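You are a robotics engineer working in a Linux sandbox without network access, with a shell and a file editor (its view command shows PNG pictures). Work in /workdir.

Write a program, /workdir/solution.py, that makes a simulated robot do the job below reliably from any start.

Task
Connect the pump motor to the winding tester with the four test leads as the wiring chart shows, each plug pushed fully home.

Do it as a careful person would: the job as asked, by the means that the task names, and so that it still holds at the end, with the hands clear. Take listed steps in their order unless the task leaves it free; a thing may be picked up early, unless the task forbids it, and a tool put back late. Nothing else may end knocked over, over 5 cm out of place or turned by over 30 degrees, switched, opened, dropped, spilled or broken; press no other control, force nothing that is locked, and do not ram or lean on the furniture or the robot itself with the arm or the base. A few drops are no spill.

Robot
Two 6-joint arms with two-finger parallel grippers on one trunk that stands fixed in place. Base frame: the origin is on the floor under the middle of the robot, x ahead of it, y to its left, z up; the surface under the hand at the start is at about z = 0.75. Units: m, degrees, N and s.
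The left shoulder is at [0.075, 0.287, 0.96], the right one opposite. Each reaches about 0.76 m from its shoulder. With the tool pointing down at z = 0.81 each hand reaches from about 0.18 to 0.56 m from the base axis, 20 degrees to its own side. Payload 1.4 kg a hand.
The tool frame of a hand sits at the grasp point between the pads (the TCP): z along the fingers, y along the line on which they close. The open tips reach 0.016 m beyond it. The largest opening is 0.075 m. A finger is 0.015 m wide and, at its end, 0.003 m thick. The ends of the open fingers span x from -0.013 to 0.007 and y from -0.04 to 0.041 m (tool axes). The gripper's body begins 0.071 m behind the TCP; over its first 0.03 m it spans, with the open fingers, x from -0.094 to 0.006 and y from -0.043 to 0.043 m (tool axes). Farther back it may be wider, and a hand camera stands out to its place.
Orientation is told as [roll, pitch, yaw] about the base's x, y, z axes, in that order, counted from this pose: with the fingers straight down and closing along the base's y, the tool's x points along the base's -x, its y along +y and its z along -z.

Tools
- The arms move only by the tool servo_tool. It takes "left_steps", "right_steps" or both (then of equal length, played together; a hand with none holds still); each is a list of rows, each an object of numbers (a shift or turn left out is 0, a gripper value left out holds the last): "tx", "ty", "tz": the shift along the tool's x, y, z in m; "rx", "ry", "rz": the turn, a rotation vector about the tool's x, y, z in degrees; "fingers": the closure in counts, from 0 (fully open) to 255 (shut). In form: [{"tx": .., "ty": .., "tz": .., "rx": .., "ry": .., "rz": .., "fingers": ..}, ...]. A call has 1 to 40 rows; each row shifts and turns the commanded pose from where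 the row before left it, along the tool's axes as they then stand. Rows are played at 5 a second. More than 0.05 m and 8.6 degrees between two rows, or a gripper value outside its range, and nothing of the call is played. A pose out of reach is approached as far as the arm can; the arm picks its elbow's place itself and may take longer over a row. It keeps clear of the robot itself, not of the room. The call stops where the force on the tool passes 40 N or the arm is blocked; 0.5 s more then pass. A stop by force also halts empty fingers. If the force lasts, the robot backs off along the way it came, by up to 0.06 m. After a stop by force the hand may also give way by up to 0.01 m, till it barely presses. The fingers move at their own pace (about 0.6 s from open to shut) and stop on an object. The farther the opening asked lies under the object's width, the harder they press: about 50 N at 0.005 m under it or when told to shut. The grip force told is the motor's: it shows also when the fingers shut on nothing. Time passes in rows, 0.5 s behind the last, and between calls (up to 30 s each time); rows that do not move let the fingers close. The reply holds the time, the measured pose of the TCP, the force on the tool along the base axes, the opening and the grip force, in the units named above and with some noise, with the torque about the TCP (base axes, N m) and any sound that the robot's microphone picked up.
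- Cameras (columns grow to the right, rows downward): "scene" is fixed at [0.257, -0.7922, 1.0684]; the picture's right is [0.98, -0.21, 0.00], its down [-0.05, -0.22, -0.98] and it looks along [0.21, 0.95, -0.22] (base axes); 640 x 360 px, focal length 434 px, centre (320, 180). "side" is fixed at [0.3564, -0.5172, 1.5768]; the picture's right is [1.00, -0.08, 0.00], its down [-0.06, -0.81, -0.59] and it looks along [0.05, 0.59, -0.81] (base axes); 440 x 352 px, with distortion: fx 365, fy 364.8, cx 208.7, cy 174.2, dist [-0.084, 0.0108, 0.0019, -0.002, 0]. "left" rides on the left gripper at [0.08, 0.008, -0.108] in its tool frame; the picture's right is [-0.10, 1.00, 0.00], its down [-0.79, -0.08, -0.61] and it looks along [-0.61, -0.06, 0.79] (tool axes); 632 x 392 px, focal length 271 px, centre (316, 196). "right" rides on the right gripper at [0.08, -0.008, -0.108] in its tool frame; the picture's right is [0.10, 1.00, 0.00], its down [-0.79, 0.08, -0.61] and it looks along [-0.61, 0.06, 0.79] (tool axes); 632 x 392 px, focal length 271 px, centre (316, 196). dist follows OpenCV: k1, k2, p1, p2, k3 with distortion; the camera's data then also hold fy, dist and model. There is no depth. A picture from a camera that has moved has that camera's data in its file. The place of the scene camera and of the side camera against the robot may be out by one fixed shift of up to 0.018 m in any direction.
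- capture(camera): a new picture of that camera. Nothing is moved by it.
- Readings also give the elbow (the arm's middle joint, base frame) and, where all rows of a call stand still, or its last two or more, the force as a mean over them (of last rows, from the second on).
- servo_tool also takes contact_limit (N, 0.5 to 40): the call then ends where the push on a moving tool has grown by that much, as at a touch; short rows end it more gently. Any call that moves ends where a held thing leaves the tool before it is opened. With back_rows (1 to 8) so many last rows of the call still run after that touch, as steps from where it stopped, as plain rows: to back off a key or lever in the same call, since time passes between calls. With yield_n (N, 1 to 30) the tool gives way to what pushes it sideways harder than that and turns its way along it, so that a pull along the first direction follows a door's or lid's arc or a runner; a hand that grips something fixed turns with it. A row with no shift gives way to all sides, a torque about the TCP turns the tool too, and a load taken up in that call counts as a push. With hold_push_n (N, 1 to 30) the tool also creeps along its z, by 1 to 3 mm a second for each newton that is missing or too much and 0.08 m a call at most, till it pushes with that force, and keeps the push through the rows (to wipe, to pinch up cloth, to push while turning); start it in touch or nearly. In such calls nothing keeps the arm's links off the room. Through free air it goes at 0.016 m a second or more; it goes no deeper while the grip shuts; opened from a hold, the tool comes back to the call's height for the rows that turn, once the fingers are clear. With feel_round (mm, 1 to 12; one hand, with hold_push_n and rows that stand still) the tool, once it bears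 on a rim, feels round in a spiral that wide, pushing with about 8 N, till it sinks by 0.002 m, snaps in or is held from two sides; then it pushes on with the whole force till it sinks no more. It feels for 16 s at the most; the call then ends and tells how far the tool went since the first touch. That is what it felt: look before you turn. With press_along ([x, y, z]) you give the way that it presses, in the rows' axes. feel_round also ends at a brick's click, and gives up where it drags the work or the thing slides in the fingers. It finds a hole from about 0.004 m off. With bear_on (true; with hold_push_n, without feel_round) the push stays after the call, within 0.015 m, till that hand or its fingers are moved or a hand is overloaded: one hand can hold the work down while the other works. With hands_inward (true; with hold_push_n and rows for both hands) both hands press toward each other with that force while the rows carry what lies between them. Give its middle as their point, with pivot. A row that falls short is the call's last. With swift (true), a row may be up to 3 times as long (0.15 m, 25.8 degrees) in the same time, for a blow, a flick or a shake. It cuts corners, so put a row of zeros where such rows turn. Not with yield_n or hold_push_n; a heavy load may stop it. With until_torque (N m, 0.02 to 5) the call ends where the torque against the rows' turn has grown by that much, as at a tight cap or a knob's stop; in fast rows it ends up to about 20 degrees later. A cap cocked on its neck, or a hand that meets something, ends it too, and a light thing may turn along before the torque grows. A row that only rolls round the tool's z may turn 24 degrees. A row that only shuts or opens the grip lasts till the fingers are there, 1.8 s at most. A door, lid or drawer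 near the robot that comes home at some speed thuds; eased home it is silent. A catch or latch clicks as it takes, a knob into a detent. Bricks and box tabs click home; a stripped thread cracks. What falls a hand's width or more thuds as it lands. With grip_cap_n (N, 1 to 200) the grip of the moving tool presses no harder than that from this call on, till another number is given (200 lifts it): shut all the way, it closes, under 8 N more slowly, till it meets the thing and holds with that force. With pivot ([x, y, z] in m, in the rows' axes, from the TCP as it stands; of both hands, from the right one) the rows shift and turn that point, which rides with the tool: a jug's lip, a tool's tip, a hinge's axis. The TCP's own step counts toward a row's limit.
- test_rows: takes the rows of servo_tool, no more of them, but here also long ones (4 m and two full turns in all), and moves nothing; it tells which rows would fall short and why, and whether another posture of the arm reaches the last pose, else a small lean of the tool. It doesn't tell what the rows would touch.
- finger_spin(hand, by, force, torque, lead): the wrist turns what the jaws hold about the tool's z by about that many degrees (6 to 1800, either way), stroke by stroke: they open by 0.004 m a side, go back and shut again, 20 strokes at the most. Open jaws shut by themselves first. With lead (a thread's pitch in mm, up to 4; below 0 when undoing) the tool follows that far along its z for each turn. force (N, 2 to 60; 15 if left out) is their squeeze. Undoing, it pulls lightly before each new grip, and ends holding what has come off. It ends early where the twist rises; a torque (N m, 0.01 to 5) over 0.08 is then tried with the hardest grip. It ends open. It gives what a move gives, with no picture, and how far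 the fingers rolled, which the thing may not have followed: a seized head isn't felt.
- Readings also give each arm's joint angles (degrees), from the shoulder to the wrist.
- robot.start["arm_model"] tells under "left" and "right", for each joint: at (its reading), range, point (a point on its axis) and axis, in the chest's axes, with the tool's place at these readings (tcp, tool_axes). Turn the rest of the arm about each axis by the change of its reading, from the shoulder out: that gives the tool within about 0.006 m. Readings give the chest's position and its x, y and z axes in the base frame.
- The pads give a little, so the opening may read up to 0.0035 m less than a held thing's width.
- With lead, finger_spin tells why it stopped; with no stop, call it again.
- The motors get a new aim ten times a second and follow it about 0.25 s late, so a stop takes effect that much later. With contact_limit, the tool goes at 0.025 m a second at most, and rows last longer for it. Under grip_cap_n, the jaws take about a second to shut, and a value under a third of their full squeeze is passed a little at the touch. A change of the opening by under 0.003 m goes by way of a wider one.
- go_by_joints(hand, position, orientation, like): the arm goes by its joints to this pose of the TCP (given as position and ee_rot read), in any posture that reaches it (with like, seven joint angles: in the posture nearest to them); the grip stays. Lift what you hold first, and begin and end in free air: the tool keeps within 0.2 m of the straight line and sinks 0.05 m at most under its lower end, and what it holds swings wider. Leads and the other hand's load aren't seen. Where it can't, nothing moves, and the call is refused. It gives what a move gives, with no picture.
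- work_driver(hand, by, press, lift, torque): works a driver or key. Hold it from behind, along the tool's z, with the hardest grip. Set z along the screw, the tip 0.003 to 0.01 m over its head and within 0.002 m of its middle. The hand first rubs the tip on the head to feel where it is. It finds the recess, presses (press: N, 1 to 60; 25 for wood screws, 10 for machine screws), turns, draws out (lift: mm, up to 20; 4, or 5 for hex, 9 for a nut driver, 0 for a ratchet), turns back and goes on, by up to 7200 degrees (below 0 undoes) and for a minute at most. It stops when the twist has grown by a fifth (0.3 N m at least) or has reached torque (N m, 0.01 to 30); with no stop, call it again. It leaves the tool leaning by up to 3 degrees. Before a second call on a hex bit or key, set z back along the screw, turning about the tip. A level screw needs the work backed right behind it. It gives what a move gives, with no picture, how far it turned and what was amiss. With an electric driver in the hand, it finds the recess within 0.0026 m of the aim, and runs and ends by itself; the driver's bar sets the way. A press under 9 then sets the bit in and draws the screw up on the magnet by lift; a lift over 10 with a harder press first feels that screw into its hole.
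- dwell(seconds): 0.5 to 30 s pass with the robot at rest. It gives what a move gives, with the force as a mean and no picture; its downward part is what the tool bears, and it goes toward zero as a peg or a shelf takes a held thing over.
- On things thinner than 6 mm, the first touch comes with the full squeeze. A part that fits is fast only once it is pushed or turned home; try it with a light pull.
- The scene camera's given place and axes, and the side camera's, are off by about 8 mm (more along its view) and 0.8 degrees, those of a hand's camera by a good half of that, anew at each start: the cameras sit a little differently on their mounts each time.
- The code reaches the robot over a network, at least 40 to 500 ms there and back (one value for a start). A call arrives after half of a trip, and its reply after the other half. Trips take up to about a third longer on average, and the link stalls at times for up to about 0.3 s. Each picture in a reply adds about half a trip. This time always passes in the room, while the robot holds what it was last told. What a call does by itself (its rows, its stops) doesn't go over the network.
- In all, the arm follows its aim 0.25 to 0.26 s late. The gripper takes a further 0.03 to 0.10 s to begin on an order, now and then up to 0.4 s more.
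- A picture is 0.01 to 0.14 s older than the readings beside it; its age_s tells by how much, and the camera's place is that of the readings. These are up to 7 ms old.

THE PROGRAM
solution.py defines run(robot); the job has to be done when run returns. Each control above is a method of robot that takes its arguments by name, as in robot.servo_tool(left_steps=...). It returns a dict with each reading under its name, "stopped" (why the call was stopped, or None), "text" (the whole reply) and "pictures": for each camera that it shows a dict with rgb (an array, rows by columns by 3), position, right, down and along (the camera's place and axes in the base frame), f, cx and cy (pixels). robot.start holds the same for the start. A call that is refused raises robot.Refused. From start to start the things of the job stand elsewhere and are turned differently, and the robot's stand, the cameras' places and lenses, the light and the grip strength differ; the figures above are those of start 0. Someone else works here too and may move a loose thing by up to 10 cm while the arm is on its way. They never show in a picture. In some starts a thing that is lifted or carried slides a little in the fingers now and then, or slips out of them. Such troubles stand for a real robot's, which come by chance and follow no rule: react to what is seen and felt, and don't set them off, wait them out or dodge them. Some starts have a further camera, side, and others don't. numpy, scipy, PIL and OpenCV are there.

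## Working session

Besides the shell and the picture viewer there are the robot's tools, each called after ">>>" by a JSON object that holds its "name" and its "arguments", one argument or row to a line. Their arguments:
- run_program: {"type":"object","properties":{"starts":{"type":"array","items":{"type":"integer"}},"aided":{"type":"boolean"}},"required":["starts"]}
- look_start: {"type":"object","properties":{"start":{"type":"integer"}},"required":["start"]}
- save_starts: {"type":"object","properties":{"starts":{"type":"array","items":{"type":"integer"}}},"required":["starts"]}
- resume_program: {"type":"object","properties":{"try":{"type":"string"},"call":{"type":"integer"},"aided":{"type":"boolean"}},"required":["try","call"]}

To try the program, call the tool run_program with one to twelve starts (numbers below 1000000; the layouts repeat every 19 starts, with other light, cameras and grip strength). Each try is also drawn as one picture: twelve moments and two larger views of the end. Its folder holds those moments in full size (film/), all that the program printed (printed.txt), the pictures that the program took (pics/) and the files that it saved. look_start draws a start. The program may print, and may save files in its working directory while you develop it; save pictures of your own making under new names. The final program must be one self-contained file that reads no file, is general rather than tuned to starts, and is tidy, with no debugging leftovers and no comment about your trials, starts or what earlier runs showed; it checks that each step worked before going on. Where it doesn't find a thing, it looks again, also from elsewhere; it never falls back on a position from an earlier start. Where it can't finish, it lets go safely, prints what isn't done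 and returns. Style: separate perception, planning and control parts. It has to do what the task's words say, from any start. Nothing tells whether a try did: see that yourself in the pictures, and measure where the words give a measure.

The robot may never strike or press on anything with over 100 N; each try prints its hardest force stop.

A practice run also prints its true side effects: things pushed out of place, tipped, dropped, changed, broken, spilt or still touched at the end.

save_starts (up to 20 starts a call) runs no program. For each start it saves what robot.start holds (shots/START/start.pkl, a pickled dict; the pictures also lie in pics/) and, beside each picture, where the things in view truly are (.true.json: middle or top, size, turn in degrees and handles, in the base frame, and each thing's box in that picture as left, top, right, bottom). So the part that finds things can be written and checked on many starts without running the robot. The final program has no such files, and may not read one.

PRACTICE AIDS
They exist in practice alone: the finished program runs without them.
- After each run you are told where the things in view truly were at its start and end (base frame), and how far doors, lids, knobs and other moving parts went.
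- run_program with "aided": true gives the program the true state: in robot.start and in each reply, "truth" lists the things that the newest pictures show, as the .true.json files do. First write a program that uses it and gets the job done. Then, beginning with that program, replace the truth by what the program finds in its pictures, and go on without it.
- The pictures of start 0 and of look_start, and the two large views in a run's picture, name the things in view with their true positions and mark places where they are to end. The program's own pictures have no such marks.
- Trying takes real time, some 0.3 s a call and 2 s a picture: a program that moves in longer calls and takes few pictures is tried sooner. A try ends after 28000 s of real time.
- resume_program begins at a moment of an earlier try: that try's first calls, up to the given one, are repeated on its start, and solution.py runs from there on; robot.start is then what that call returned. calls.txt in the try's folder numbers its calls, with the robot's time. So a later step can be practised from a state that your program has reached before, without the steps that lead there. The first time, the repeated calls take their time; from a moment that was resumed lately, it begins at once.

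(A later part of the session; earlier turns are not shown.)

```bash
cd /workdir && sed -n 520,1010p solution.py
```

```text
    up = unit(np.cross(pin, Y * np.sign(in_hand[1, 0])))
    return frame(np.stack([np.cross(up, pin), up, pin], -1), in_hand[:3, 3])


def is_plug(width):
    """Whether fingers that stand this far apart hold a plug's body."""
    return 0.0105 < width < 0.0168


def plug_middle(plug):
    return plug[..., :3, 3] - plug[..., :3, 2] * BODY / 2


class Outline:
    """The edge of one colour in a picture, around the first `length` of a plug that is expected there.
    Parts as thin as a cable are left out."""

    def __init__(self, picture, colour, plug, length=BODY + RELIEF):
        glare = picture.tints[colour] & picture.silhouette([apply(plug, prism(0.005, 8, -0.004, -BODY))])
        self.picture, self.mask = picture, picture.masks[colour] | glare
        self.scale = picture.pixels_per_metre(plug_middle(plug))
        self.unknown = ~picture.free | grow(np.any([m for c, m in picture.masks.items() if c != colour], 0), 2)
        self.unknown[[0, -1]] = self.unknown[:, [0, -1]] = True
        core = ~grow(~(self.mask | self.unknown), 0.003 * self.scale)
        self.thick = self.mask & grow(core, 0.0042 * self.scale)
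        near = self.thick & picture.silhouette([apply(plug, prism(0.02, 8, 0.012, -BODY - RELIEF))])
        slope = -np.dstack(np.gradient(blur(self.mask.astype(np.float32), 1.5))[::-1])
        points, normals, cut = [], [], []
        for du, dv in ((1, 0), (-1, 0), (0, 1), (0, -1)):
            v, u = np.nonzero((near & ~np.roll(self.mask, (-dv, -du), (0, 1)))[1:-1, 1:-1])
            v, u = v + 1, u + 1
            points.append(np.c_[u + du / 2, v + dv / 2])
            normals.append(slope[v, u] + slope[v + dv, u + du] + [1e-3 * du, 1e-3 * dv])
            cut.append(self.unknown[v + dv, u + du])
        face, rear = picture.project(apply(plug, [0 * Z, -length * Z]))
        front = (np.vstack(points) - rear) @ (face - rear) > 0
        self.points, self.normals = np.vstack(points)[front], unit(np.vstack(normals))[front]
        self.cut = np.concatenate(cut)[front]

    def misses(self, plug, swell, shift):
        """How far (m) each edge point lies outside the plug's silhouette, which is swollen and shifted by
        so many pixels. Where something may hide the rest of the plug, lying inside is no miss."""
        distances = []
        for hull in PLUG_HULLS:
            pixels = self.picture.project(apply(plug, hull)) + shift
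            corners = pixels[cv2.convexHull(pixels.astype(np.float32), returnPoints=False)[:, 0]]
            edges = np.roll(corners, -1, 0) - corners
            outward = unit(edges[:, ::-1] * [1, -1] + 1e-9)
            beyond = self.points @ outward.T - np.sum(corners * outward, 1)
            facing = (self.normals @ outward.T > -0.5) | self.cut[:, None]
            distances.append(np.where(facing, beyond, -1e3).max(1))
        miss = (np.min(distances, 0) - swell) / self.scale
        return np.where(self.cut, np.maximum(miss, 0), miss)

    def agreement(self, plug):
        """The visible share of the plug's body, and how well the colour fills it and no more (at best 1)."""
        body = self.picture.silhouette([apply(plug, prism(0.0066, 12, -0.0005, -BODY))])
        whole = 2 * 0.0066 * BODY * self.scale ** 2
        inside = body & (self.mask | ~self.unknown)
        around = self.picture.silhouette([apply(plug, prism(0.012, 12, 0.005, -BODY + 0.004))])
        around &= ~grow(self.picture.silhouette([apply(plug, PLUG_HULLS[0])]), 1 + 0.001 * self.scale) & ~self.unknown
        fill = (self.mask & inside).sum() / max(inside.sum(), 1)
        spill = (self.thick & around).sum() / max(around.sum(), 1)
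        return inside.sum() / max(body.sum(), 0.4 * whole), fill - spill


def fit_plug(pictures, colour, guess, freedom):
    """Fits the plug's silhouette to its colour in the pictures, each of which may be a little out.
    Returns its pose and the agreement with each picture."""
    outlines = [Outline(picture, colour, guess, freedom.length) for picture in pictures]
    spread = np.concatenate([freedom.spread] + [[0.5, 0.0004 * o.scale, 0.0004 * o.scale] for o in outlines])
    pivot = frame(np.eye(3), -freedom.pivot * Z)

    def pose(x):
        return guess @ pivot @ twist(x[:6]) @ inverse(pivot)

    def misses(x):
        found = np.concatenate([outline.misses(pose(x), own[0], own[1:])
                                for outline, own in zip(outlines, x[6:].reshape(-1, 3))])
        return np.r_[x / spread, found / 0.0012], np.r_[np.ones(len(x)), 1 / (1 + (found / gate) ** 2) ** 2]

    x = np.zeros(len(spread))
    for gate in np.geomspace(freedom.gate, 0.001, 4):
        x = robust_fit(misses, x, np.r_[[1e-5] * 3, [1e-3] * 3, [0.01] * 3 * len(outlines)], rounds=3)
    return pose(x), np.array([outline.agreement(pose(x)) for outline in outlines])


def fit_held_plug(pictures, colour, guess, width):
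    """Fits a plug that is gripped over its flats or over its corners."""
    return fit_plug(pictures, colour, guess @ frame(turn(Z, 30.0 if width < 0.0129 else 0.0), 0 * Z), HELD)


def on_bench(places):
    return ((BENCH[0] < places) & (places < BENCH[1])).all(-1)


def find_plugs(picture, colour, low, high):
    """The plugs of this colour that lie on the table between two corners (x, y), each with a score."""
    cell = 0.0015
    x, y = np.meshgrid(np.arange(low[0], high[0], cell), np.arange(low[1], high[1], cell), indexing="ij")
    table = np.dstack([x, y, np.full_like(x, LYING)])
    mask = picture.sample(picture.masks[colour], table)
    metal = picture.sample((picture.saturation < 0.45) & picture.free, table)
    thick = np.argwhere(ndimage.distance_transform_edt(mask > 0.5) * cell > 0.0052)[:4000]
    turns = np.arange(0, 360, 10)

    def mean(image, along, across):
        offsets = np.array([[a, b, 0.0] for a in along for b in across]) / cell
        at = thick[:, None, None] + np.einsum("tij,nj->tni", turn(Z, turns), offsets)[..., :2]
        return ndimage.map_coordinates(image, np.moveaxis(at, -1, 0), order=0).mean(-1)

    score = (mean(mask, (-0.014, -0.007, 0.007, 0.014), (-0.0045, 0.0045))
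             - 0.7 * mean(mask, (0.022, 0.027), (-0.004, 0, 0.004))
             - 0.5 * mean(mask, (-0.023, -0.01, 0.01), (-0.012, 0.012))
             + 0.3 * mean(mask, (-0.021, -0.025, -0.03), (0,))
             + 0.3 * mean(metal, (0.021, 0.024, 0.027), (0,)))
    found = []
    while score.size and score.max() > 0.85:
        i, t = np.unravel_index(score.argmax(), score.shape)
        guess = lying_plug(table[tuple(thick[i])] + heading(turns[t]) * BODY / 2, turns[t])
        plug, [(visible, agreement)] = fit_plug([picture], colour, guess, LOOSE)
        if visible > 0.6 and agreement > 0.75:
            found.append((plug, visible * agreement * score[i, t]))
        offset = (thick - thick[i]) * cell @ turn(Z, turns[t])[:2, :2]
        score[(np.abs(offset) < [0.026, 0.011]).all(1)] = 0
    return found


def find_incline(pictures, colour, plug):
    """By how many degrees a loose plug's pin points down because its cable props up its rear end.
    It counts as lying flat unless three pictures agree on more."""
    fitted, seen = fit_plug(pictures, colour, plug, PROPPED)
    incline = np.degrees(np.arcsin(-fitted[2, 2]))
    return incline if 8 < incline < 32 and (seen.prod(1) > 0.6).sum() >= 3 else 0.0


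def find_cables(picture, colour, plugs):
    """Places (x, y) on the table that show this colour, apart from these plugs."""
    hidden = grow(picture.silhouette([apply(plug, hull) for plug in plugs for hull in PLUG_HULLS]), 2)
    places = picture.on_level(np.argwhere(picture.masks[colour] & ~hidden)[:, ::-1], TABLE + 0.003)[:, :2]
    return np.unique(np.round(places[on_bench(places)] / 0.003), axis=0) * 0.003


def find_covers(picture):
    """Pairs of colours of which the second passes over the first, cutting its picture in two."""
    pieces = {}
    for colour, mask in picture.masks.items():
        labels = ndimage.label(mask, np.ones((3, 3)))[0]
        pieces[colour] = labels * (np.bincount(labels.ravel())[labels] >= 25)
    covers = set()
    for under, over in itertools.permutations(pieces, 2):
        meeting = pieces[under] * grow(pieces[over] > 0, 4)
        spots, count = ndimage.label(grow(meeting > 0, 12))
        for spot in range(1, count + 1):
            inside = (spots == spot) & (meeting > 0)
            place = picture.on_level(np.argwhere(inside).mean(0)[::-1], TABLE)
            if np.ptp(meeting[inside]) and on_bench(place[:2]) and picture.pixels_per_metre(place) > 650:
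                covers.add((under, over))
    return covers


def ridge_of(mask):
    """The pixels along the middle of a mask's shapes, and each pixel's distance from their edge."""
    inward = cv2.distanceTransform(mask.astype(np.uint8), cv2.DIST_L2, 5)
    return mask & (inward > cv2.dilate(inward, np.ones((3, 3))) - 0.3), inward


def find_strands(pictures, colour):
    """Points in space along a lead, as far as three or more pictures agree on them, and its radius at each."""
    heights = TABLE + np.arange(0.002, 0.15, 0.002)
    ridges = [ridge_of(picture.masks[colour] & picture.free) for picture in pictures]
    nearness = [0.8 * np.exp(-(ndimage.distance_transform_edt(inward == 0) / 2) ** 2)
                + 0.2 * np.exp(-(ndimage.distance_transform_edt(~ridge) / 3) ** 2) for ridge, inward in ridges]
    found = [np.zeros((0, 5))]
    for index, (picture, (ridge, inward)) in enumerate(zip(pictures, ridges)):
        pixels = np.argwhere(ridge)[:20000]
        if len(pixels) > 10:
            points = picture.on_level(pixels[:, None, ::-1], heights[:, None])
            support = sum(other.sample(near, points) for other, near in zip(pictures, nearness) if other is not picture)
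            support = ndimage.gaussian_filter1d(support, 1.0, axis=1) - 2 * (heights - TABLE)
            points = points[np.arange(len(pixels)), support.argmax(1)]
            radii = (inward[ridge][:20000] - 0.5) * ((points - picture.pose[:3, 3]) @ picture.pose[:3, 2]) / picture.f
            found.append(np.c_[points, radii, np.full(len(points), index)][support.max(1) > 1.3])
    found = np.vstack(found)
    found = found[on_bench(found[:, :2])]
    tree, strands = cKDTree(found[:, :3]), []
    for first in np.unique(np.round(found[:, :3] / 0.003), axis=0, return_index=True)[1]:
        near = found[tree.query_ball_point(found[first, :3], 0.004)]
        if len(set(near[:, 4])) >= 3:
            strands.append(np.median(near[:, :4], 0))
    return np.reshape(strands, (-1, 4))


def direction_at(strands, point):
    """The way a lead runs at one of its points, toward the side on which less of it lies; None if unclear."""
    offsets = strands[:, :3] - point
    distances = np.linalg.norm(offsets, axis=1)
    near = offsets[distances < 0.011]
    _, spread, axes = np.linalg.svd(near - near.mean(0))
    if len(near) < 6 or spread[0] < 2.2 * spread[1]:
        return None
    return axes[0] * (-1 if offsets[(0.04 < distances) & (distances < 0.09)].sum(0) @ axes[0] > 0 else 1)


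def is_crossed(pictures, plug, socket):
    """Whether a cable passes between a socket and the face of the plug that hovers over it."""
    offsets = 0.001 * np.mgrid[-8:9, -8:9, 2:18].reshape(3, -1).T
    places = socket + offsets[None, np.linalg.norm(offsets[:, :2], axis=1) < 0.0085]
    shown = [picture.free & ~grow(picture.silhouette([apply(plug, hull) for hull in PLUG_HULLS]), 2) for picture in pictures]
    return any(np.all([picture.sample(picture.masks[colour] & own, places) > 0.5
                       for picture, own in zip(pictures, shown)], 0).sum() > 15 for colour in WIRING)


class Calibration:
    """Where the hands, their cameras and the two devices really are.

    Each arm has unknown joint offsets, a sag under the hand's weight, a shift of its readings and
    a seat of its camera. These and the devices' places are fitted to all that was seen."""

    ARM_SPREAD = np.r_[[1.6] * 6, [2.0] * 6, [0.003] * 3, [0.0045] * 3, [0.008] * 3]
    ARM_MEAN = np.r_[[0.0] * 6, 0.0, 1.5, 2.8, 6.0, 11.5, 5.0, 0.0, 0.0, 0.006, [0.0] * 6]
    PLATE_NOISE = np.diag(np.array([0.0007, 0.001, 0.0007, 0.006, 0.01, 0.004]) ** 2)

    def __init__(self, kinematics, mounts):
        self.kinematics, self.mounts = kinematics, mounts
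        self.arms = {hand: self.ARM_MEAN.copy() for hand in HANDS}
        self.places = {}
        self.plates = {hand: [] for hand in HANDS}
        self.tips = {}

    def true_joints(self, hand, q):
        return q + self.arms[hand][:6] + self.arms[hand][6:12] * self.kinematics[hand].levers(q)

    def tool(self, hand, q):
        """The tool's pose at these joint readings."""
        return shifted(self.kinematics[hand].forward(self.true_joints(hand, q)), self.arms[hand][12:15])

    def joints(self, hand, tool):
        """The joint readings at which the tool has this pose, and their distance from the limits."""
        q, margin = self.kinematics[hand].solve(shifted(tool, -self.arms[hand][12:15]))
        first = 2 * q - self.true_joints(hand, q)
        read = first + q - self.true_joints(hand, first)
        return read, np.minimum(margin + 2.0, self.kinematics[hand].margin(read))

    def mount(self, hand):
        """The camera's pose in the tool's frame."""
        return self.mounts[hand] @ twist(self.arms[hand][15:])

    def device(self, name):
        return frame(turn(Z, np.degrees(self.places[name][3])), self.places[name][:3])

    def add_plate(self, hand, q, name, in_camera, information):
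        if name not in self.places:
            pose = self.tool(hand, q) @ self.mount(hand) @ in_camera
            self.places[name] = np.r_[pose[:3, 3], np.radians(azimuth(pose[:3, 0]))]
        spread = np.linalg.inv(information + 100 * np.eye(6)) + self.PLATE_NOISE
        self.plates[hand].append((q, name, in_camera, np.linalg.inv(np.linalg.cholesky(spread))))

    def add_tips(self, hand, points, rays):
        """Points of the fingers were seen along these rays of the hand's camera."""
        self.tips[hand] = (points, rays)

    def fit(self):
        names, size = list(self.places), len(self.ARM_MEAN)

        def misses(x):
            self.arms = dict(zip(HANDS, x[:2 * size].reshape(2, -1)))
            self.places = dict(zip(names, x[2 * size:].reshape(-1, 4)))
            sure = [(self.arms[hand] - self.ARM_MEAN) / self.ARM_SPREAD for hand in HANDS]
            sure.append([(self.places[name][2] - TABLE - PLATE_HEIGHT[name]) / 0.001 for name in names])
            sure = np.concatenate(sure)
            found = np.concatenate([part for hand in HANDS for part in self.misses(hand)] + [[]])
            return np.r_[sure, found], np.r_[np.ones(len(sure)), 1 / np.sqrt(1 + (found / 2) ** 2)]

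        start = np.concatenate([self.arms[hand] for hand in HANDS] + [self.places[name] for name in names])
        steps = np.r_[self.ARM_SPREAD, self.ARM_SPREAD, [0.01] * 4 * len(names)] * 0.01
        misses(robust_fit(misses, start, steps, rounds=2))

    def misses(self, hand):
        if self.plates[hand]:
            q, names, in_camera, whiten = zip(*self.plates[hand])
            devices = {name: inverse(self.device(name)) for name in self.places}
            seen = self.tool(hand, np.array(q)) @ self.mount(hand) @ np.array(in_camera)
            yield np.einsum("nij,nj->ni", whiten, untwist(np.array([devices[n] for n in names]) @ seen)).ravel()
        if hand in self.tips:
            points, rays = self.tips[hand]
            seen = apply(inverse(self.mount(hand)), points)
            yield (seen[:, :2] / seen[:, 2:] - rays[:, :2]).ravel() / 0.002


# ======================================================================================
# Planning
# ======================================================================================

PICK_GAP, HELD_GAP, FREE_GAP, SHUT_GAP = 0.030, 0.0135, 0.024, 0.002
GRIP_BACK = 0.013
USUAL_TILT = 33.0
HOVER = 0.01

# Short spans first, so that a finished lead hardly ever hangs low over an empty socket.
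ENDS = [("red", "motor"), ("red", "tester"), ("yellow", "motor"), ("yellow", "tester"),
        ("blue", "tester"), ("blue", "motor"), ("green", "tester"), ("green", "motor")]

Layout = namedtuple("Layout", "plugs cables pictures")
Step = namedtuple("Step", "cost end hand plug grasp spot")
Fetch = namedtuple("Fetch", "cost end hand plug tool gap")
FETCH_COST = 15.0

# Strokes (x, y from a socket, in its plate's frame) with which a pin takes a cable out of the way.
SWEEPS = [((0.012, 0.0), (-0.055, 0.0)), ((0.004, 0.014), (-0.03, -0.018)),
          ((0.004, -0.014), (-0.03, 0.018)), ((-0.014, 0.0), (0.013, 0.0))]


# From the top of a plug in its socket, the way on which the other end swings the lead over that device:
# forward, to the device's outer side and up.
OVERHEAD = [(-0.12, 0.38, 0.03), (-0.08, 0.40, 0.20), (-0.09, 0.27, 0.36), (-0.15, 0.05, 0.42),
            (-0.22, -0.16, 0.32), (-0.2, -0.22, 0.1)]


def other_end(end):
    return next(other for other in ENDS if other[0] == end[0] and other != end)


def best(cost):
    """The index of the least cost, or None if all are infinite."""
    return int(np.argmin(cost)) if np.isfinite(cost).any() else None


def shortfall(value, wanted, least):
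    """A cost that grows from 0 at the wanted value to 1 at the least one and is infinite below."""
    return np.where(value < least, np.inf, np.clip((wanted - value) / (wanted - least), 0, 1) ** 2)


def combinations(*values):
    return np.array(list(itertools.product(*values)), float).T


def hand_points(gap):
    """Points on a gripper, and spheres (x, y, z, radius) around its motor and camera."""
    points = []
    for z in (0.0165, 0.010, 0.0, -0.011, -0.022, -0.034, -0.05, -0.071):
        back, front, thickness = (np.interp(-z, -FINGER[:, 0], FINGER[:, i]) for i in (1, 2, 3))
        points += [[x, side * (gap / 2 + thickness), z, 0.0] for side in (-1, 1)
                   for x in np.linspace(back, front, 2 + int((front - back) / 0.025))]
    points += [[x, y, z, 0.0] for x in (-0.094, -0.043, 0.008) for y in (-0.05, 0, 0.05) for z in (-0.1, -0.071)]
    return np.array(points + [[-0.044, 0, -0.12, 0.036], [-0.044, 0, -0.165, 0.045], [0.087, 0, -0.117, 0.022],
                              [0.055, 0, -0.115, 0.012], [0.025, 0, -0.115, 0.012]])


def hand_spheres(gap):
    """Spheres that enclose a gripper; the first four are at its fingertips."""
    fingers = [[x, side * (gap / 2 + y), z, radius] for x, y, z, radius in (
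        (-0.002, 0.002, 0.005, 0.013), (-0.012, 0.003, -0.018, 0.021), (-0.015, 0.008, -0.05, 0.028),
        (-0.06, 0.008, -0.06, 0.032)) for side in (-1, 1)]
    body = [[x, y, -0.083, 0.034] for x in (-0.068, -0.02) for y in (-0.025, 0.025)]
    return np.vstack([fingers, body, hand_points(gap)[-5:]])


def box_distance(points, pose, low, high):
    beyond = np.abs(apply(inverse(pose), points) - np.add(low, high) / 2) - np.subtract(high, low) / 2
    return np.linalg.norm(np.maximum(beyond, 0), axis=-1) + np.minimum(beyond.max(-1), 0)


class Room:
    """What the arms have to keep clear of, and the poses that they can take in it."""

    def __init__(self, calibration):
        self.calibration = calibration
        self.plugged = set()

    def socket(self, colour, device):
        """Where a plug's face is once it is home."""
        index = SOCKETS[device].index(WIRING[colour][device])
        return apply(self.calibration.device(device), [0.0, SOCKET_Y[index], SEAT])

    def from_slack(self, places):
        """How far places are from the gap between the devices, where the slack of the finished leads
        hangs; it reaches about as far as 1."""
        gap = np.mean([place[:2] for place in self.calibration.places.values()], 0)
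        return np.linalg.norm(places[..., :2] - gap, axis=-1) / 0.103

    def boxes(self, working_at):
        """The obstacles. The arcs of the plugged leads count too, except for a hand that works at a socket."""
        boxes = [(np.eye(4), *STAND_BOX)]
        for name in self.calibration.places:
            boxes += [(self.calibration.device(name), *box) for box in DEVICE_BOXES[name] + [CHART_BOX]]
        sockets = np.array([self.socket(*end) for end in self.plugged if end != working_at])
        boxes += [(np.eye(4), socket - [0.008, 0.008, 0.0], socket + [0.008, 0.008, 0.05]) for socket in sockets]
        if len(sockets) and not working_at:
            boxes.append((np.eye(4), sockets.min(0) - [0.015, 0.03, 0.0], sockets.max(0) + [0.03, 0.03, 0.075]))
        return boxes

    def spheres(self, hand, q, on_hand):
        """Centres and radii for the arm and for these spheres of its hand."""
        calibration = self.calibration
        tool, joints, _ = calibration.kinematics[hand].chain(calibration.true_joints(hand, q))
        links = [joints[..., i, :] + share * (joints[..., i + 1, :] - joints[..., i, :])
                 for i in (1, 2) for share in (0.25, 0.5, 0.75, 1.0)] + [joints[..., 4, :]]
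        centres = np.concatenate([apply(tool, on_hand[:, :3]), np.stack(links, -2)], -2)
        return centres + calibration.arms[hand][12:15], np.r_[on_hand[:, 3], [0.05] * 8, 0.04]

    def clearances(self, hand, q, gap, other=None, working_at=None):
        """The arm's distance from the table, from what stands on it, and from the other arm, which is
        given by its joints and its gap."""
        centres, radii = self.spheres(hand, q, hand_points(gap))
        table = (centres[..., 2] - radii).min(-1) - TABLE
        things = np.min([(box_distance(centres, *box) - radii).min(-1) for box in self.boxes(working_at)], 0)
        if other is None:
            return table, things, np.ones_like(table)
        centres, radii = self.spheres(hand, q, hand_spheres(gap))
        others, sizes = self.spheres(OTHER[hand], other[0], hand_spheres(other[1]))
        apart = np.linalg.norm(centres[..., None, :] - others, axis=-1) - radii[:, None] - sizes
        return table, things, apart.min((-1, -2))

    def strain(self, hand, tools, gap, height=(0.0, -1.0), distance=(0.009, 0.002), other=None, working_at=None):
        """A cost for each tool pose: how near it takes the arm to its limits and to obstacles. `height` and
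        `distance` are the wanted and the least clearance from the table and from what stands on it."""
        q, margin = self.calibration.joints(hand, tools)
        cost = shortfall(margin, 9.0, 2.0)
        within = np.isfinite(cost)
        if within.any():
            table, things, arm = self.clearances(hand, q[within], gap, other, working_at)
            cost[within] += shortfall(table, *height) + shortfall(things, *distance) + shortfall(arm, 0.05, 0.025)
        return cost

    def route(self, hand, start, goal, gap, other, carrying):
        """Joint waypoints from start to goal: straight if that is clear, else by raised detours. What is
        carried stays low over the table, and the fingers keep out of the slack, in whose loops they could catch."""
        ends = np.array([start, goal])
        places = self.calibration.tool(hand, ends)[:, :3, 3]
        at_ends = np.array(self.clearances(hand, ends, gap, other)) - 0.002

        def cost(a, b):
            q = np.linspace(a, b, 3 + int(np.abs(b - a).max() / 4))
            path = self.calibration.tool(hand, q)[:, :3, 3]
            away = np.linalg.norm(path[:, None] - places, axis=-1)
            wanted = np.minimum((at_ends[:, None] + 0.25 * np.maximum(away - 0.02, 0)).min(-1), [[0.05], [0.03], [0.04]])
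            lack = np.maximum(wanted - self.clearances(hand, q, gap, other), 0)
            astray = max(min(0.33, places[:, 0].min()) - path[:, 0].min(), path[:, 2].max() - TABLE - 0.19, 0.0)
            in_slack = len(self.plugged) > 1 and (self.from_slack(path) < 1.5) & (path[:, 2] < TABLE + 0.135)
            wading = np.mean(in_slack) * np.linalg.norm(np.diff(path[:, :2], axis=0), axis=1).sum()
            blocked = (lack > np.maximum(0.6 * wanted, 0.002)).any()
            return np.abs(b - a).max() + 1e4 * lack.max(1).sum() + 2e3 * carrying * astray + 700 * wading + 1e6 * blocked

        options = [(cost(start, goal), [goal])]
        if options[0][0] > np.abs(goal - start).max() + 20:
            back, aside, up = combinations((0, 0.06, 0.12), (0, 0.08), (0, 0.05, 0.11, 0.18))
            detours = []
            for q in (start, (start + goal) / 2, goal):
                tools = shifted(self.calibration.tool(hand, q), np.c_[-back, aside * SIDE[hand], up])
                vias, margin = self.calibration.joints(hand, tools)
                detours += [(cost(start, via), cost(via, goal), via) for via in vias[margin > 1.0]]
            options += [(out + home + 10, [via, goal]) for out, home, via in detours]
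            firsts = sorted(detours, key=lambda d: d[0] + 0.05 * d[1])[:5]
            lasts = sorted(detours, key=lambda d: d[1] + 0.05 * d[0])[:5]
            options += [(a[0] + cost(a[2], b[2]) + b[1] + 20, [a[2], b[2], goal]) for a in firsts for b in lasts]
        price, waypoints = min(options, key=lambda option: option[0])
        return waypoints if price < 1e6 else None


def mirrored(hand, toward, tilt, x, y, z):
    """A pose that is told for the left hand, or its mirror image for the right one."""
    return frame(hand_rotation(toward * SIDE[hand], tilt), [x, y * SIDE[hand], z])


def grasp_pose(plug, tilt, lean=0.0, skew=0.0, incline=0.0):
    """The tool's pose with its open fingers on the table astride a lying plug, which may be propped up
    by `incline`, and the plug's pose in the tool's frame once they have shut."""
    toward = azimuth(plug[..., :3, 2])
    level = turn(heading(toward + 90), incline) @ hand_rotation(toward + skew, 0.0, lean)
    along, up, rot = level[..., 0], -level[..., 2], level @ turn(Y, tilt)
    corners = PAD_END @ np.swapaxes(rot, -1, -2)
    ahead = np.einsum("...ij,...j->...i", corners, along).max(-1)
    middle = plug_middle(plug) + BODY / 2 * np.sin(np.radians(incline)) * Z
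    on_axis = middle + along * (BODY / 2 - GRIP_BACK - ahead)[..., None]
    tool = frame(rot, on_axis + up * ((TABLE - corners[..., 2].min(-1) - on_axis[..., 2]) / up[..., 2])[..., None])
    pin = along * np.sign(np.sum(along * plug[..., :3, 2], -1, keepdims=True))
    return tool, inverse(tool) @ frame(np.stack([np.cross(up, pin), up, pin], -1), middle + pin * BODY / 2)


def hold_at(tilt):
    return grasp_pose(lying_plug([0.0, 0.0, LYING], 0.0), tilt)[1]


USUAL_HOLD = hold_at(USUAL_TILT)


def clutter(layout, but=None):
    """Places (x, y) of all that lies on the table, but for one plug."""
    on_plug = [[x, 0.0, z] for x in (-0.005, 0.005) for z in np.arange(-BODY - RELIEF, PIN, 0.003)]
    plugs = [apply(plug, on_plug)[:, :2] for own in layout.plugs.values() for plug in own
```

```bash
cd /workdir && sed -n 1010,1480p solution.py
```

```text
    plugs = [apply(plug, on_plug)[:, :2] for own in layout.plugs.values() for plug in own
             if but is None or np.linalg.norm(plug_middle(plug) - plug_middle(but)) > 0.01]
    return np.vstack(plugs + list(layout.cables.values()))


def crowding(plugs, places, along, across):
    """How many of the places lie within these ranges along and to either side of each lying plug."""
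    offsets = places - plugs[..., None, :2, 3]
    ahead = np.sum(offsets * plugs[..., None, :2, 2], -1)
    aside = np.abs(np.sum(offsets * plugs[..., None, :2, 0], -1))
    return ((along[0] < ahead) & (ahead < along[1]) & (across[0] < aside) & (aside < across[1])).sum(-1)


def grasp_costs(room, hand, tools):
    return room.strain(hand, tools, PICK_GAP) + room.strain(hand, shifted(tools, 0.05 * Z), PICK_GAP)


def direct_grasps(room, hand, plug):
    """Grasps (tilt, lean, skew) after which the plug can be put in, with their costs."""
    tilt, lean, skew = grasps = combinations((27, 30, 33), (-10, 0, 10), (-16, -8, 0, 8, 16))
    cost = ((tilt - USUAL_TILT) / 7) ** 2 + (lean / 10) ** 2 + (skew / 14) ** 2
    cost += shortfall(37 - tilt - np.abs(lean) / 2, 2, 0) + grasp_costs(room, hand, grasp_pose(plug, *grasps)[0])
    return cost, grasps.T


def carrying_grasps(room, hand, plug):
    """Any grasps (tilt, lean, skew) by which the plug can be moved on the table, with their costs."""
    tilt, _, skew = grasps = combinations((-30, -15, 0, 15, 30), (0,), (-15, 0, 15, 165, 180, 195))
    cost = ((tilt - 15) / 40) ** 2 + (wrap(2 * skew) / 35) ** 2
    return cost + grasp_costs(room, hand, grasp_pose(plug, *grasps)[0]), grasps.T


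def upright(in_hand, face, toward):
    """The tool's pose that stands the held plug's face at this place, the fingers pointing `toward`."""
    down = in_hand[..., :3, 2]
    ahead = unit(Z - down * down[..., 2:])
    rot = turn(Z, toward) @ np.stack([ahead, np.cross(ahead, down), -down], -2)
    return frame(rot, face - np.einsum("...ij,...j->...i", rot, in_hand[..., :3, 3]))


def standoff(home):
    """The pose in front of and above a socket, from which the hand comes and to which it leaves."""
    return shifted(home, 0.045 * Z - 0.05 * unit(home[..., :3, 2] * [1, 1, 0]))


def plan_insertion(room, hand, in_hand, end):
    """The cost and the heading of the best way for this hand to put a plug in."""
    swing = np.arange(-45.0, 46.0, 5.0)
    toward = azimuth(room.calibration.device(end[1])[:3, 0]) + swing
    home = upright(in_hand, room.socket(*end), toward)
    cost = (swing / 45) ** 2 + room.strain(hand, home, FREE_GAP, (0.03, 0.014), working_at=end)
    for tools in (shifted(home, (PIN + HOVER) * Z), standoff(home)):
        cost += room.strain(hand, tools, FREE_GAP, working_at=end)
    return cost.min(), toward[cost.argmin()]


def insertion_cost(room, hand, end):
    """The cost for this hand to put a plug in, counting in that the plug may swing a little in the fingers."""
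    swung = [plan_insertion(room, hand, hold_at(USUAL_TILT + swing), end)[0] for swing in (-7, 7)]
    return plan_insertion(room, hand, USUAL_HOLD, end)[0] + min(max(swung), 8) / 2


def plan_spots(room, layout, end, plug):
    """The best places to lay a plug down so that a hand can then take it and put it in, with their costs."""
    x, y, degrees = combinations(np.arange(0.33, 0.46, 0.03), np.arange(-0.2, 0.21, 0.04), range(0, 360, 20))
    spots = lying_plug(np.c_[x, y, np.full_like(x, LYING)] + heading(degrees) * BODY / 2, degrees)
    cost = np.full(len(spots), np.inf)
    for hand in HANDS:
        taking = insertion_cost(room, hand, end)
        if np.isfinite(taking):
            ease = [room.strain(hand, grasp_pose(spots, USUAL_TILT, 0.0, skew)[0], PICK_GAP, distance=(0.03, 0.01))
                    for skew in (-12, 12)]
            cost = np.minimum(cost, taking + 2 * np.max(ease, 0))
    colour = end[0]
    lead = np.vstack([layout.cables[colour], plug[None, :2, 3]]).mean(0)
    cost += (angle_between(spots[:, :2, 2], spots[:, :2, 3] - lead) / 90) ** 2 + shortfall(x, 0.37, 0.3)
    cost += (wrap(degrees - azimuth(plug[:3, 2])) / 120) ** 2 + 4 * np.linalg.norm(spots[:, :2, 3] - plug[:2, 3], axis=1)
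    cost += 3 * shortfall(room.from_slack(plug_middle(spots)), 1.5, 1.1)
    cost += np.minimum(0.3 * crowding(spots, clutter(layout, plug), (-0.06, 0.03), (-1, 0.035)), 4)
    order = np.argsort(cost)[:120]
    return cost[order], spots[order]


def laying_costs(room, hand, in_hand, spots):
    """The cost of laying down at each spot a plug that is held in each of these ways."""
    tools = spots @ inverse(in_hand)[..., None, :, :]
    return grasp_costs(room, hand, tools.reshape(-1, 4, 4)).reshape(tools.shape[:-2])


def cheapest(steps):
    return min((step for step in steps if step and np.isfinite(step.cost)), key=lambda step: step.cost, default=None)


def tries_at(place, colour, tried):
    return sum(step.end[0] == colour and np.linalg.norm(step.plug[:3, 3] - place) < 0.028 for step in tried)


def trouble(layout, colour, plug, tried):
    """A cost for what lies where the fingers come down beside a plug, and for earlier tries at it."""
    crowded = min(0.5 * crowding(plug, clutter(layout, plug), (-0.04, -0.006), (0.009, 0.021)), 3)
    return crowded + tries_at(plug[:3, 3], colour, tried) ** 4


def inserting_steps(room, layout, end, plug, tried, hands=HANDS):
    """For each hand, its best way to take a plug and put it in."""
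    for hand in hands:
        cost, grasps = direct_grasps(room, hand, plug)
        again = sum(step[1:3] == (end, hand) and step.spot is None for step in tried)
        yield Step(cost.min() + insertion_cost(room, hand, end) + trouble(layout, end[0], plug, tried) + again,
                   end, hand, plug, grasps[cost.argmin()], None)


def moving_steps(room, layout, end, plug, tried):
    """For each hand, its best way to take a plug and lay it where it can be put in from."""
    spot_costs, spots = plan_spots(room, layout, end, plug)
    for hand in HANDS:
        cost, grasps = carrying_grasps(room, hand, plug)
        few = np.argsort(cost)[:6]
        if np.isfinite(cost[few[0]]):
            cost = cost[few, None] + laying_costs(room, hand, grasp_pose(plug, *grasps[few].T)[1], spots) + spot_costs
            grasp, spot = np.unravel_index(cost.argmin(), cost.shape)
            again = sum(step[1:3] == (end, hand) and step.spot is not None for step in tried)
            yield Step(3 + cost.min() + trouble(layout, end[0], plug, tried) + 2 * again,
                       end, hand, plug, grasps[few[grasp]], spots[spot])


def plan_step(room, layout, end, tried):
    """The best next step toward one end of a lead: to put a loose plug in, or first to lay it elsewhere.
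    What has been tried costs more. Returns None if no hand can grip a plug of this colour."""
    return cheapest(step for plug in layout.plugs[end[0]] for steps in (inserting_steps, moving_steps)
                    for step in steps(room, layout, end, plug, tried))


def plan_clearing(room, layout, ends, tried):
    """A step that takes a plug for one of these ends from where the slack of a finished lead will hang."""
    return cheapest(step for end in ends for plug in layout.plugs[end[0]] if room.from_slack(plug_middle(plug)) < 1
                    and sum(earlier.end[0] == end[0] for earlier in tried) < 3
                    for step in moving_steps(room, layout, end, plug, tried))


def plan_grip(room, layout, hand, colour, tried):
    """The best way for this hand to take hold of a lead, if it can be so as to put the plug in later."""
    end, steps = (colour, "motor" if hand == "left" else "tester"), []
    for plug in layout.plugs[colour]:
        cost, grasps = carrying_grasps(room, hand, plug)
        steps.append(Step(5 + cost.min() + trouble(layout, colour, plug, tried), end, hand, plug,
                          grasps[cost.argmin()], None))
        steps += inserting_steps(room, layout, end, plug, tried, [hand])
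    return cheapest(steps)


def loose_part(room, strands, end):
    """The points of a lead that lie clear of the devices and of its plugged end, and how far each is from a
    loose plug. If no plug shows, it is taken to be beyond the point that is farthest from the other socket."""
    other = other_end(end)
    offsets = strands[:, :3] - room.socket(*other)
    arc = (np.linalg.norm(offsets[:, :2], axis=1) < 0.06) & (offsets[:, 2] > 0.03) & (other in room.plugged)
    keep = ~arc & (np.min([box_distance(strands[:, :3], *box) for box in room.boxes(end)], 0) > 0.003)
    strands, offsets = strands[keep], offsets[keep]
    plugs = strands[strands[:, 3] > 0.0048]
    if not len(plugs):
        plugs = strands[np.argsort(np.linalg.norm(offsets, axis=1))[-1:]]
    return strands, cKDTree(plugs[:, :3]).query(strands[:, :3])[0]


def strand_grasps(point, radius, along, own, others):
    """Tool poses with the fingers astride a lead at this point, their gap, and a cost for each: for a
    crooked or shallow grip, and for other strands under or between the fingers."""
    gap = 2 * radius + 0.013
    toward, tilt, lean, depth = combinations(range(0, 360, 15), range(-30, 61, 15), (-20, 0, 20), (0.003, 0.008))
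    rots = hand_rotation(toward, tilt, lean)
    room_below = point[2] - TABLE - np.abs(np.sin(np.radians(lean))) * gap / 2
    depth = np.minimum(depth, room_below / -rots[:, 2, 2])
    across, ahead = np.abs(along @ rots)[:, 1:].T
    cost = (across / 0.2) ** 2 + shortfall(1 - ahead, 0.6, 0.38) + shortfall(depth, 0.008, 0.0005)
    cost += (tilt / 60) ** 2 + (lean / 25) ** 2
    few = np.argsort(cost)[:min(60, (cost < 4).sum())]
    tools = frame(rots[few], point + rots[few, :, 2] * depth[few, None] - rots[few] @ [0.0015, 0.0, 0.016])
    cost = cost[few]
    for strands, nearest in ((own, radius + 0.004), (others, 0.0)):
        x, y, z = np.moveaxis(apply(inverse(tools), strands[np.linalg.norm(strands - point, axis=1) < 0.06]), -1, 0)
        hit = (0.5 * z - 0.018 < x) & (x < 0.011) & (z < 0.02) & (nearest <= np.abs(y)) & (np.abs(y) < gap / 2 + 0.007)
        cost = cost + np.minimum(0.4 * hit.sum(-1), 4)
    return tools, gap, cost


def plan_fetch(room, strands, end, fetched):
    """The best way to take a lead whose plug cannot be picked up as it lies: by the cable near that plug,
    or by the plug however it stands. The piece that is gripped then counts as a plug to be laid down."""
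    own, from_plug = loose_part(room, strands[end[0]], end)
    others = np.vstack([points[:, :3] for colour, points in strands.items() if colour != end[0]])
    spaced = np.unique(np.round(own[:, :3] / 0.01), axis=0, return_index=True)[1]
    remote = [25 * from_plug[i] + 2 * tries_at(own[i, :3], end[0], fetched) for i in spaced]
    options = []
    for penalty, (*point, radius) in sorted(zip(remote, own[spaced].tolist()))[:70]:
        point = np.array(point)
        along = direction_at(own, point)
        if along is None or radius > 0.0085:
            continue
        tools, gap, costs = strand_grasps(point, radius, along, own[:, :3], others)
        for hand in HANDS if len(tools) else ():
            cost = costs + sum(room.strain(hand, shifted(tools, up * Z), gap, (0.0, -0.002), (0.005, 0.001), working_at=end)
                               for up in (0.0, 0.05))
            tool = tools[cost.argmin()]
            up = unit(along * (along @ tool[:3, 2]) - tool[:3, 2])
            piece = frame(np.stack([np.cross(up, along), up, along], -1), point + along * BODY / 2)
            options.append(Fetch(FETCH_COST + penalty + cost.min(), end, hand, piece, tool, gap))
    return cheapest(options)


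def plan_carry(room, hand, tool, place):
    """The pose at this place for which a tool has to turn least."""
    yaw, roll, pitch = combinations(range(-90, 91, 15), range(-75, 76, 15), range(-60, 61, 15))
    spins = turn(X, roll) @ turn(Y, pitch) @ turn(Z, yaw)
    tools = frame(spins @ tool[:3, :3], place)
    return tools[np.argmin(Rotation.from_matrix(spins).magnitude() + room.strain(hand, tools, HELD_GAP, (0.06, 0.03)))]


def plan_view(room, hand, socket, around, other):
    """A pose from which this hand's camera sees a socket from about this direction, past the plugs and
    the other arm; None if there is none."""
    distance, swing, elevation, roll, beside = combinations(
        (0.17, 0.2, 0.24, 0.28), (-30, -15, 0, 15, 30), (26, 34, 42, 52), range(-180, 180, 20), (-24, 0, 24))
    back = heading(around + swing) * np.cos(np.radians(elevation))[:, None] + Z * np.sin(np.radians(elevation))[:, None]
    right = unit(np.cross(back, Z))
    rot = np.stack([right, np.cross(right, back), -back], -1) @ turn(Z, roll) @ turn(Y, beside) @ turn(X, -20.0)
    target = socket + 0.015 * Z
    tools = frame(rot, target + back * distance[:, None]) @ inverse(room.calibration.mount(hand))
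    cost = 12 * distance + (swing / 30) ** 2 + ((elevation - 30) / 20) ** 2 + (beside / 60) ** 2
    cost += 2 * room.strain(hand, tools, SHUT_GAP, (0.07, 0.04), (0.04, 0.022), other)
    centres, radii = room.spheres(OTHER[hand], other[0], hand_spheres(other[1])[4:])
    plugs = [room.socket(*end) + height * Z for end in room.plugged for height in (0.006, 0.018, 0.03, 0.042)]
    for centre, radius in list(zip(centres, radii - 0.008)) + [(centre, 0.008) for centre in plugs]:
        if np.linalg.norm((centre - socket)[:2]) > 0.01:
            clear = np.linalg.norm(np.cross(back, centre - target), axis=-1) - radius
            cost += 2 * np.clip(1 - clear / 0.012, 0, 1) * (back @ (centre - target) > 0)
    index = best(cost)
    return None if index is None else tools[index]


class HoleSearch:
    """Where a hole may be, as an offset from where it is seen, given where the pin has missed it."""

    def __init__(self, toward):
        self.places = combinations(*[np.linspace(-0.005, 0.005, 41)] * 2).T
        likeliest = -0.0005 * heading(toward)[:2]
        self.chances = (1 + np.sum((self.places - likeliest) ** 2, 1) / 0.0014 ** 2) ** -2.5

    def missed(self, place):
        self.chances *= 1 - 0.85 * np.exp(-(np.linalg.norm(self.places - place, axis=1) / 0.0011) ** 4)

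    def aim(self):
        return self.places[blur(self.chances.reshape(41, 41), 2.5).argmax()]


# ======================================================================================
# Control
# ======================================================================================

class Setback(Exception):
    """A step did not work; the job goes on from a fresh look."""


class HeldBack(Setback):
    """A hand did not get where it was sent."""


FINGERS_DOWN = np.diag([-1.0, 1.0, -1.0])


def reported_pose(reading, hand):
    rot = Rotation.from_euler("xyz", reading[hand + "_ee_rot"], degrees=True).as_matrix()
    return frame(rot @ FINGERS_DOWN, reading[hand + "_position"])


def closure(gap):
    return float(np.clip(round(255 * (1 - gap / FULL_GAP)), 0, 255))


class Arms:
    """Moves the hands to calibrated poses and takes their cameras' pictures.

    Rows are relative, so a move that is reckoned from the measured pose makes up for what the soft
    joints have left short. A hand that bears on something is reckoned from its aim instead."""

    YIELD = np.array([0.18, 0.18, 0.18, 4.2, 4.2, 4.2])  # degrees for each N m on a joint
    FLEX = np.array([0.00015, 0.0, 0.00045])  # from a tool's reading to its place, for each N that it presses down

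    def __init__(self, robot):
        self.robot, self.reading = robot, robot.start
        chest = np.array(robot.start["chest position"])
        self.kinematics = {hand: Kinematics(robot.start["arm_model"][hand], chest, SIDE[hand]) for hand in HANDS}
        mounts = {hand: inverse(reported_pose(robot.start, hand)) @ camera_pose(robot.start["pictures"][hand])
                  for hand in HANDS}
        self.calibration = Calibration(self.kinematics, mounts)
        self.room = Room(self.calibration)
        self.aims = {}
        self.snaps, self.popped = 0, False

    def joints(self, hand):
        return self.kinematics[hand].solve(reported_pose(self.reading, hand))[0]

    def tool(self, hand):
        return self.calibration.tool(hand, self.joints(hand))

    def gap(self, hand):
        return float(self.reading[hand + "_finger_gap"])

    def state(self, hand):
        return self.joints(hand), self.gap(hand)

    def play(self, rows, **options):
        """Plays rows for one or both hands; tells whether they ran to their end."""
        count = max(map(len, rows.values()))
        for first in range(0, count, 40):
            steps = {hand + "_steps": (own + [{"tx": 0.0}] * count)[first:min(first + 40, count)]
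                     for hand, own in rows.items()}
            self.reading = self.robot.servo_tool(**steps, **options)
            self.snaps += "snap" in str(self.reading.get("heard"))
            self.popped |= "pop" in str(self.reading.get("heard"))
            if self.reading["stopped"]:
                self.aims.clear()
                return False
        return True

    def follow(self, paths, gap=None, bearing=False, **options):
        """Leads hands through joint readings, the fingers going to `gap`; tells whether nothing stopped them."""
        rows = {}
        for hand, path in paths.items():
            start = [self.joints(hand)]
            if hand in self.aims:
                aim = self.aims.pop(hand)
                start = np.linspace(aim, path[0], 2 + int(np.abs(path[0] - aim).max() / 3))[:-1]
            poses = self.kinematics[hand].forward(np.vstack([start, path]))
            steps = untwist(inverse(poses[:-1]) @ poses[1:]) * np.r_[[1.0] * 3, [180 / np.pi] * 3]
            rows[hand] = [dict(zip(("tx", "ty", "tz", "rx", "ry", "rz"), map(float, step.round(7)))) for step in steps]
            if gap is not None:
                rows[hand][0]["fingers"] = closure(gap)
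            if bearing:
                self.aims[hand] = path[-1]
        return self.play(rows, **options)

    def line(self, hand, goal, step=0.02, **options):
        """Moves the tool straight to a pose; tells whether nothing stopped it."""
        path, margin = self.calibration.joints(hand, straight_line(self.tool(hand), goal, step, 6.0))
        if margin.min() < -3.0:
            raise Setback("a pose is out of reach")
        return self.follow({hand: path}, **options)

    def nudge(self, hand, shift):
        """Shifts the tool straight, as far as the arm can."""
        tool = self.tool(hand)
        path, margin = self.calibration.joints(hand, straight_line(tool, shifted(tool, shift), 0.015))
        path = path[np.minimum.accumulate(margin) > -3.0]
        return len(path) > 0 and self.follow({hand: path})

    def settle(self, hand, goal, within=np.inf):
        """Moves straight to a pose in free air, then sideways until the tool is `within` this of it."""
        moved = self.line(hand, goal)
        for _ in range(2):
            short = (goal - self.tool(hand))[:3, 3] * [1, 1, 0]
            if moved and np.linalg.norm(short) > within:
                moved = self.nudge(hand, short)
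        if not moved:
            raise Setback("the hand was stopped")

    def lower(self, hand, goal, beyond):
        """Feels its way down to a pose and so far beyond, and tells how far over that pose the hand has
        stayed. The joints' friction can feel like a touch, so a stop that comes early is tried again."""
        for _ in range(3):
            before = self.tool(hand)[2, 3]
            arrived = self.line(hand, shifted(goal, -beyond * Z), 0.005, bearing=True, contact_limit=14)
            height = self.tool(hand)[2, 3]
            if arrived or height < goal[2, 3] - 0.001 or height > before - 0.001:
                break
        return height - goal[2, 3]

    def push(self, hand, tool, point, force):
        """Presses straight down with a point of the tool while it stays in this pose: each joint is aimed
        as far beyond its place as it yields to that force. Tells whether nothing stopped the hand."""
        q = self.calibration.joints(hand, tool)[0]
        reported, points, axes = self.kinematics[hand].chain(q)
        torques = np.cross(axes, apply(reported, point) - points) @ (-force * Z)
        self.aims.setdefault(hand, self.joints(hand))
        return self.follow({hand: [q + self.YIELD * torques] * 3}, bearing=True)

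    def way(self, hand, goal, step, carrying):
        """Joint readings along a clear route to a pose."""
        target, margin = self.calibration.joints(hand, goal)
        waypoints = margin > -2 and self.room.route(hand, self.joints(hand), target, self.gap(hand),
                                                    self.state(OTHER[hand]), carrying)
        if not waypoints:
            raise Setback("there is no clear way")
        path = []
        for a, b in zip([self.joints(hand)] + waypoints, waypoints):
            poses = self.kinematics[hand].forward(np.linspace(a, b, 21))
            speed = 20 * untwist(inverse(poses[:-1]) @ poses[1:])
            count = max(np.linalg.norm(speed[:, :3], axis=1).max() / step,
                        np.linalg.norm(speed[:, 3:], axis=1).max() / np.radians(min(8.0, 260 * step)))
            path += list(np.linspace(a, b, 2 + int(count))[1:])
        return path

    def travel(self, goals, gap=None, carrying=False, **options):
        """Moves one or both hands to poses along clear routes, opening the fingers to `gap`."""
        paths = {hand: self.way(hand, goal, 0.025 if carrying else 0.04, carrying) for hand, goal in goals.items()
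                 if np.abs(self.tool(hand) - goal)[:3, 3].max() > 0.01 or np.abs(self.tool(hand) - goal).max() > 0.06
                 or gap is not None and abs(self.gap(hand) - gap) > 0.003}
        arrived = not paths or self.follow(paths, gap, **options)
        for hand in paths:
            if any(line.startswith(hand + " hand out of reach") and "at its end" in line
                   for line in self.reading["text"].splitlines()):
                self.leave_limits(hand)
        if not arrived or any(np.linalg.norm((self.tool(hand) - goal)[:3, 3]) > 0.02 for hand, goal in goals.items()):
            raise HeldBack("the hand did not arrive")

    def leave_limits(self, hand):
        """Brings all joints well within their ranges. Rows cannot, once one has been pulled beyond its end."""
        kinematics = self.kinematics[hand]
        q = np.clip(self.joints(hand), kinematics.low + 5, kinematics.high - 5)
        pose = kinematics.forward(q)
        orientation = Rotation.from_matrix(pose[:3, :3] @ FINGERS_DOWN).as_euler("xyz", degrees=True)
        self.reading = self.robot.go_by_joints(hand=hand, position=pose[:3, 3].tolist(), orientation=orientation.tolist(),
                                               like=np.insert(q, 2, 0.0).tolist())

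    def grip(self, hand, gap, **options):
        for _ in range(2):
            if self.play({hand: [{"fingers": closure(gap)}]}, **options):
                break

    def held_width(self, hand):
        """The width of what is between the shut fingers."""
        if self.reading[hand + "_finger_force"] < 15:
            self.grip(hand, 0.0)
        return self.gap(hand)

    def look(self, hand):
        data = self.robot.capture(camera=hand)["pictures"][hand]
        picture = Picture(data, self.tool(hand) @ self.calibration.mount(hand))
        picture.cover([apply(self.tool(hand), hull) for hull in hand_hulls(self.gap(hand))], 3)
        picture.cover([apply(self.tool(OTHER[hand]), hull) for hull in hand_hulls(self.gap(OTHER[hand]))], 4)
        return picture


# ======================================================================================
# The job
# ======================================================================================

# A plug in a hand, with its pose in the tool's frame as it was gripped and as it was last seen.
Hold = namedtuple("Hold", "hand end gripped pose")


class Job:
    """Finds the devices and the leads, and puts the plugs in one by one."""

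    # Poses of the left hand (camera's side, tilt, x, y, z); the right hand takes their mirror images.
    REST = (180, 0, 0.29, 0.34, 1.0)
    SURVEY = [(180, -8, 0.42, 0.14, 1.0), (125, 0, 0.43, 0.14, 0.94), (235, 0, 0.40, 0.16, 0.95),
              (180, -35, 0.46, 0.15, 0.93), (180, -55, 0.47, 0.16, 0.91)]
    WIDER_SURVEY = [(180, -8, 0.40, 0.28, 1.0), (150, -15, 0.36, 0.2, 1.0), (210, -15, 0.36, 0.2, 1.0)]
    LOOKOUTS = [(180, -4, 0.32, 0.13, 0.97), (180, 0, 0.33, 0.32, 0.97), (125, 0, 0.42, 0.16, 0.96),
                (250, 10, 0.42, 0.2, 0.98), (180, -8, 0.41, 0.14, 1.0), (180, 0, 0.33, 0.52, 0.97)]
    MIDDLE_LOOKOUT = (180, -4, 0.33, 0.02, 0.97)

    LIGHT_PUSH, HARD_PUSHES, PULL, TUG = 11, (17, 23, 23, 25, 27), 16, 20
    LIGHT_GRIP, FULL_GRIP = 9, 200

    def __init__(self, robot):
        self.arms = Arms(robot)
        self.calibration, self.room = self.arms.calibration, self.arms.room
        self.panels = {name: Panel(name) for name in SOCKETS}
        self.layout = None
```

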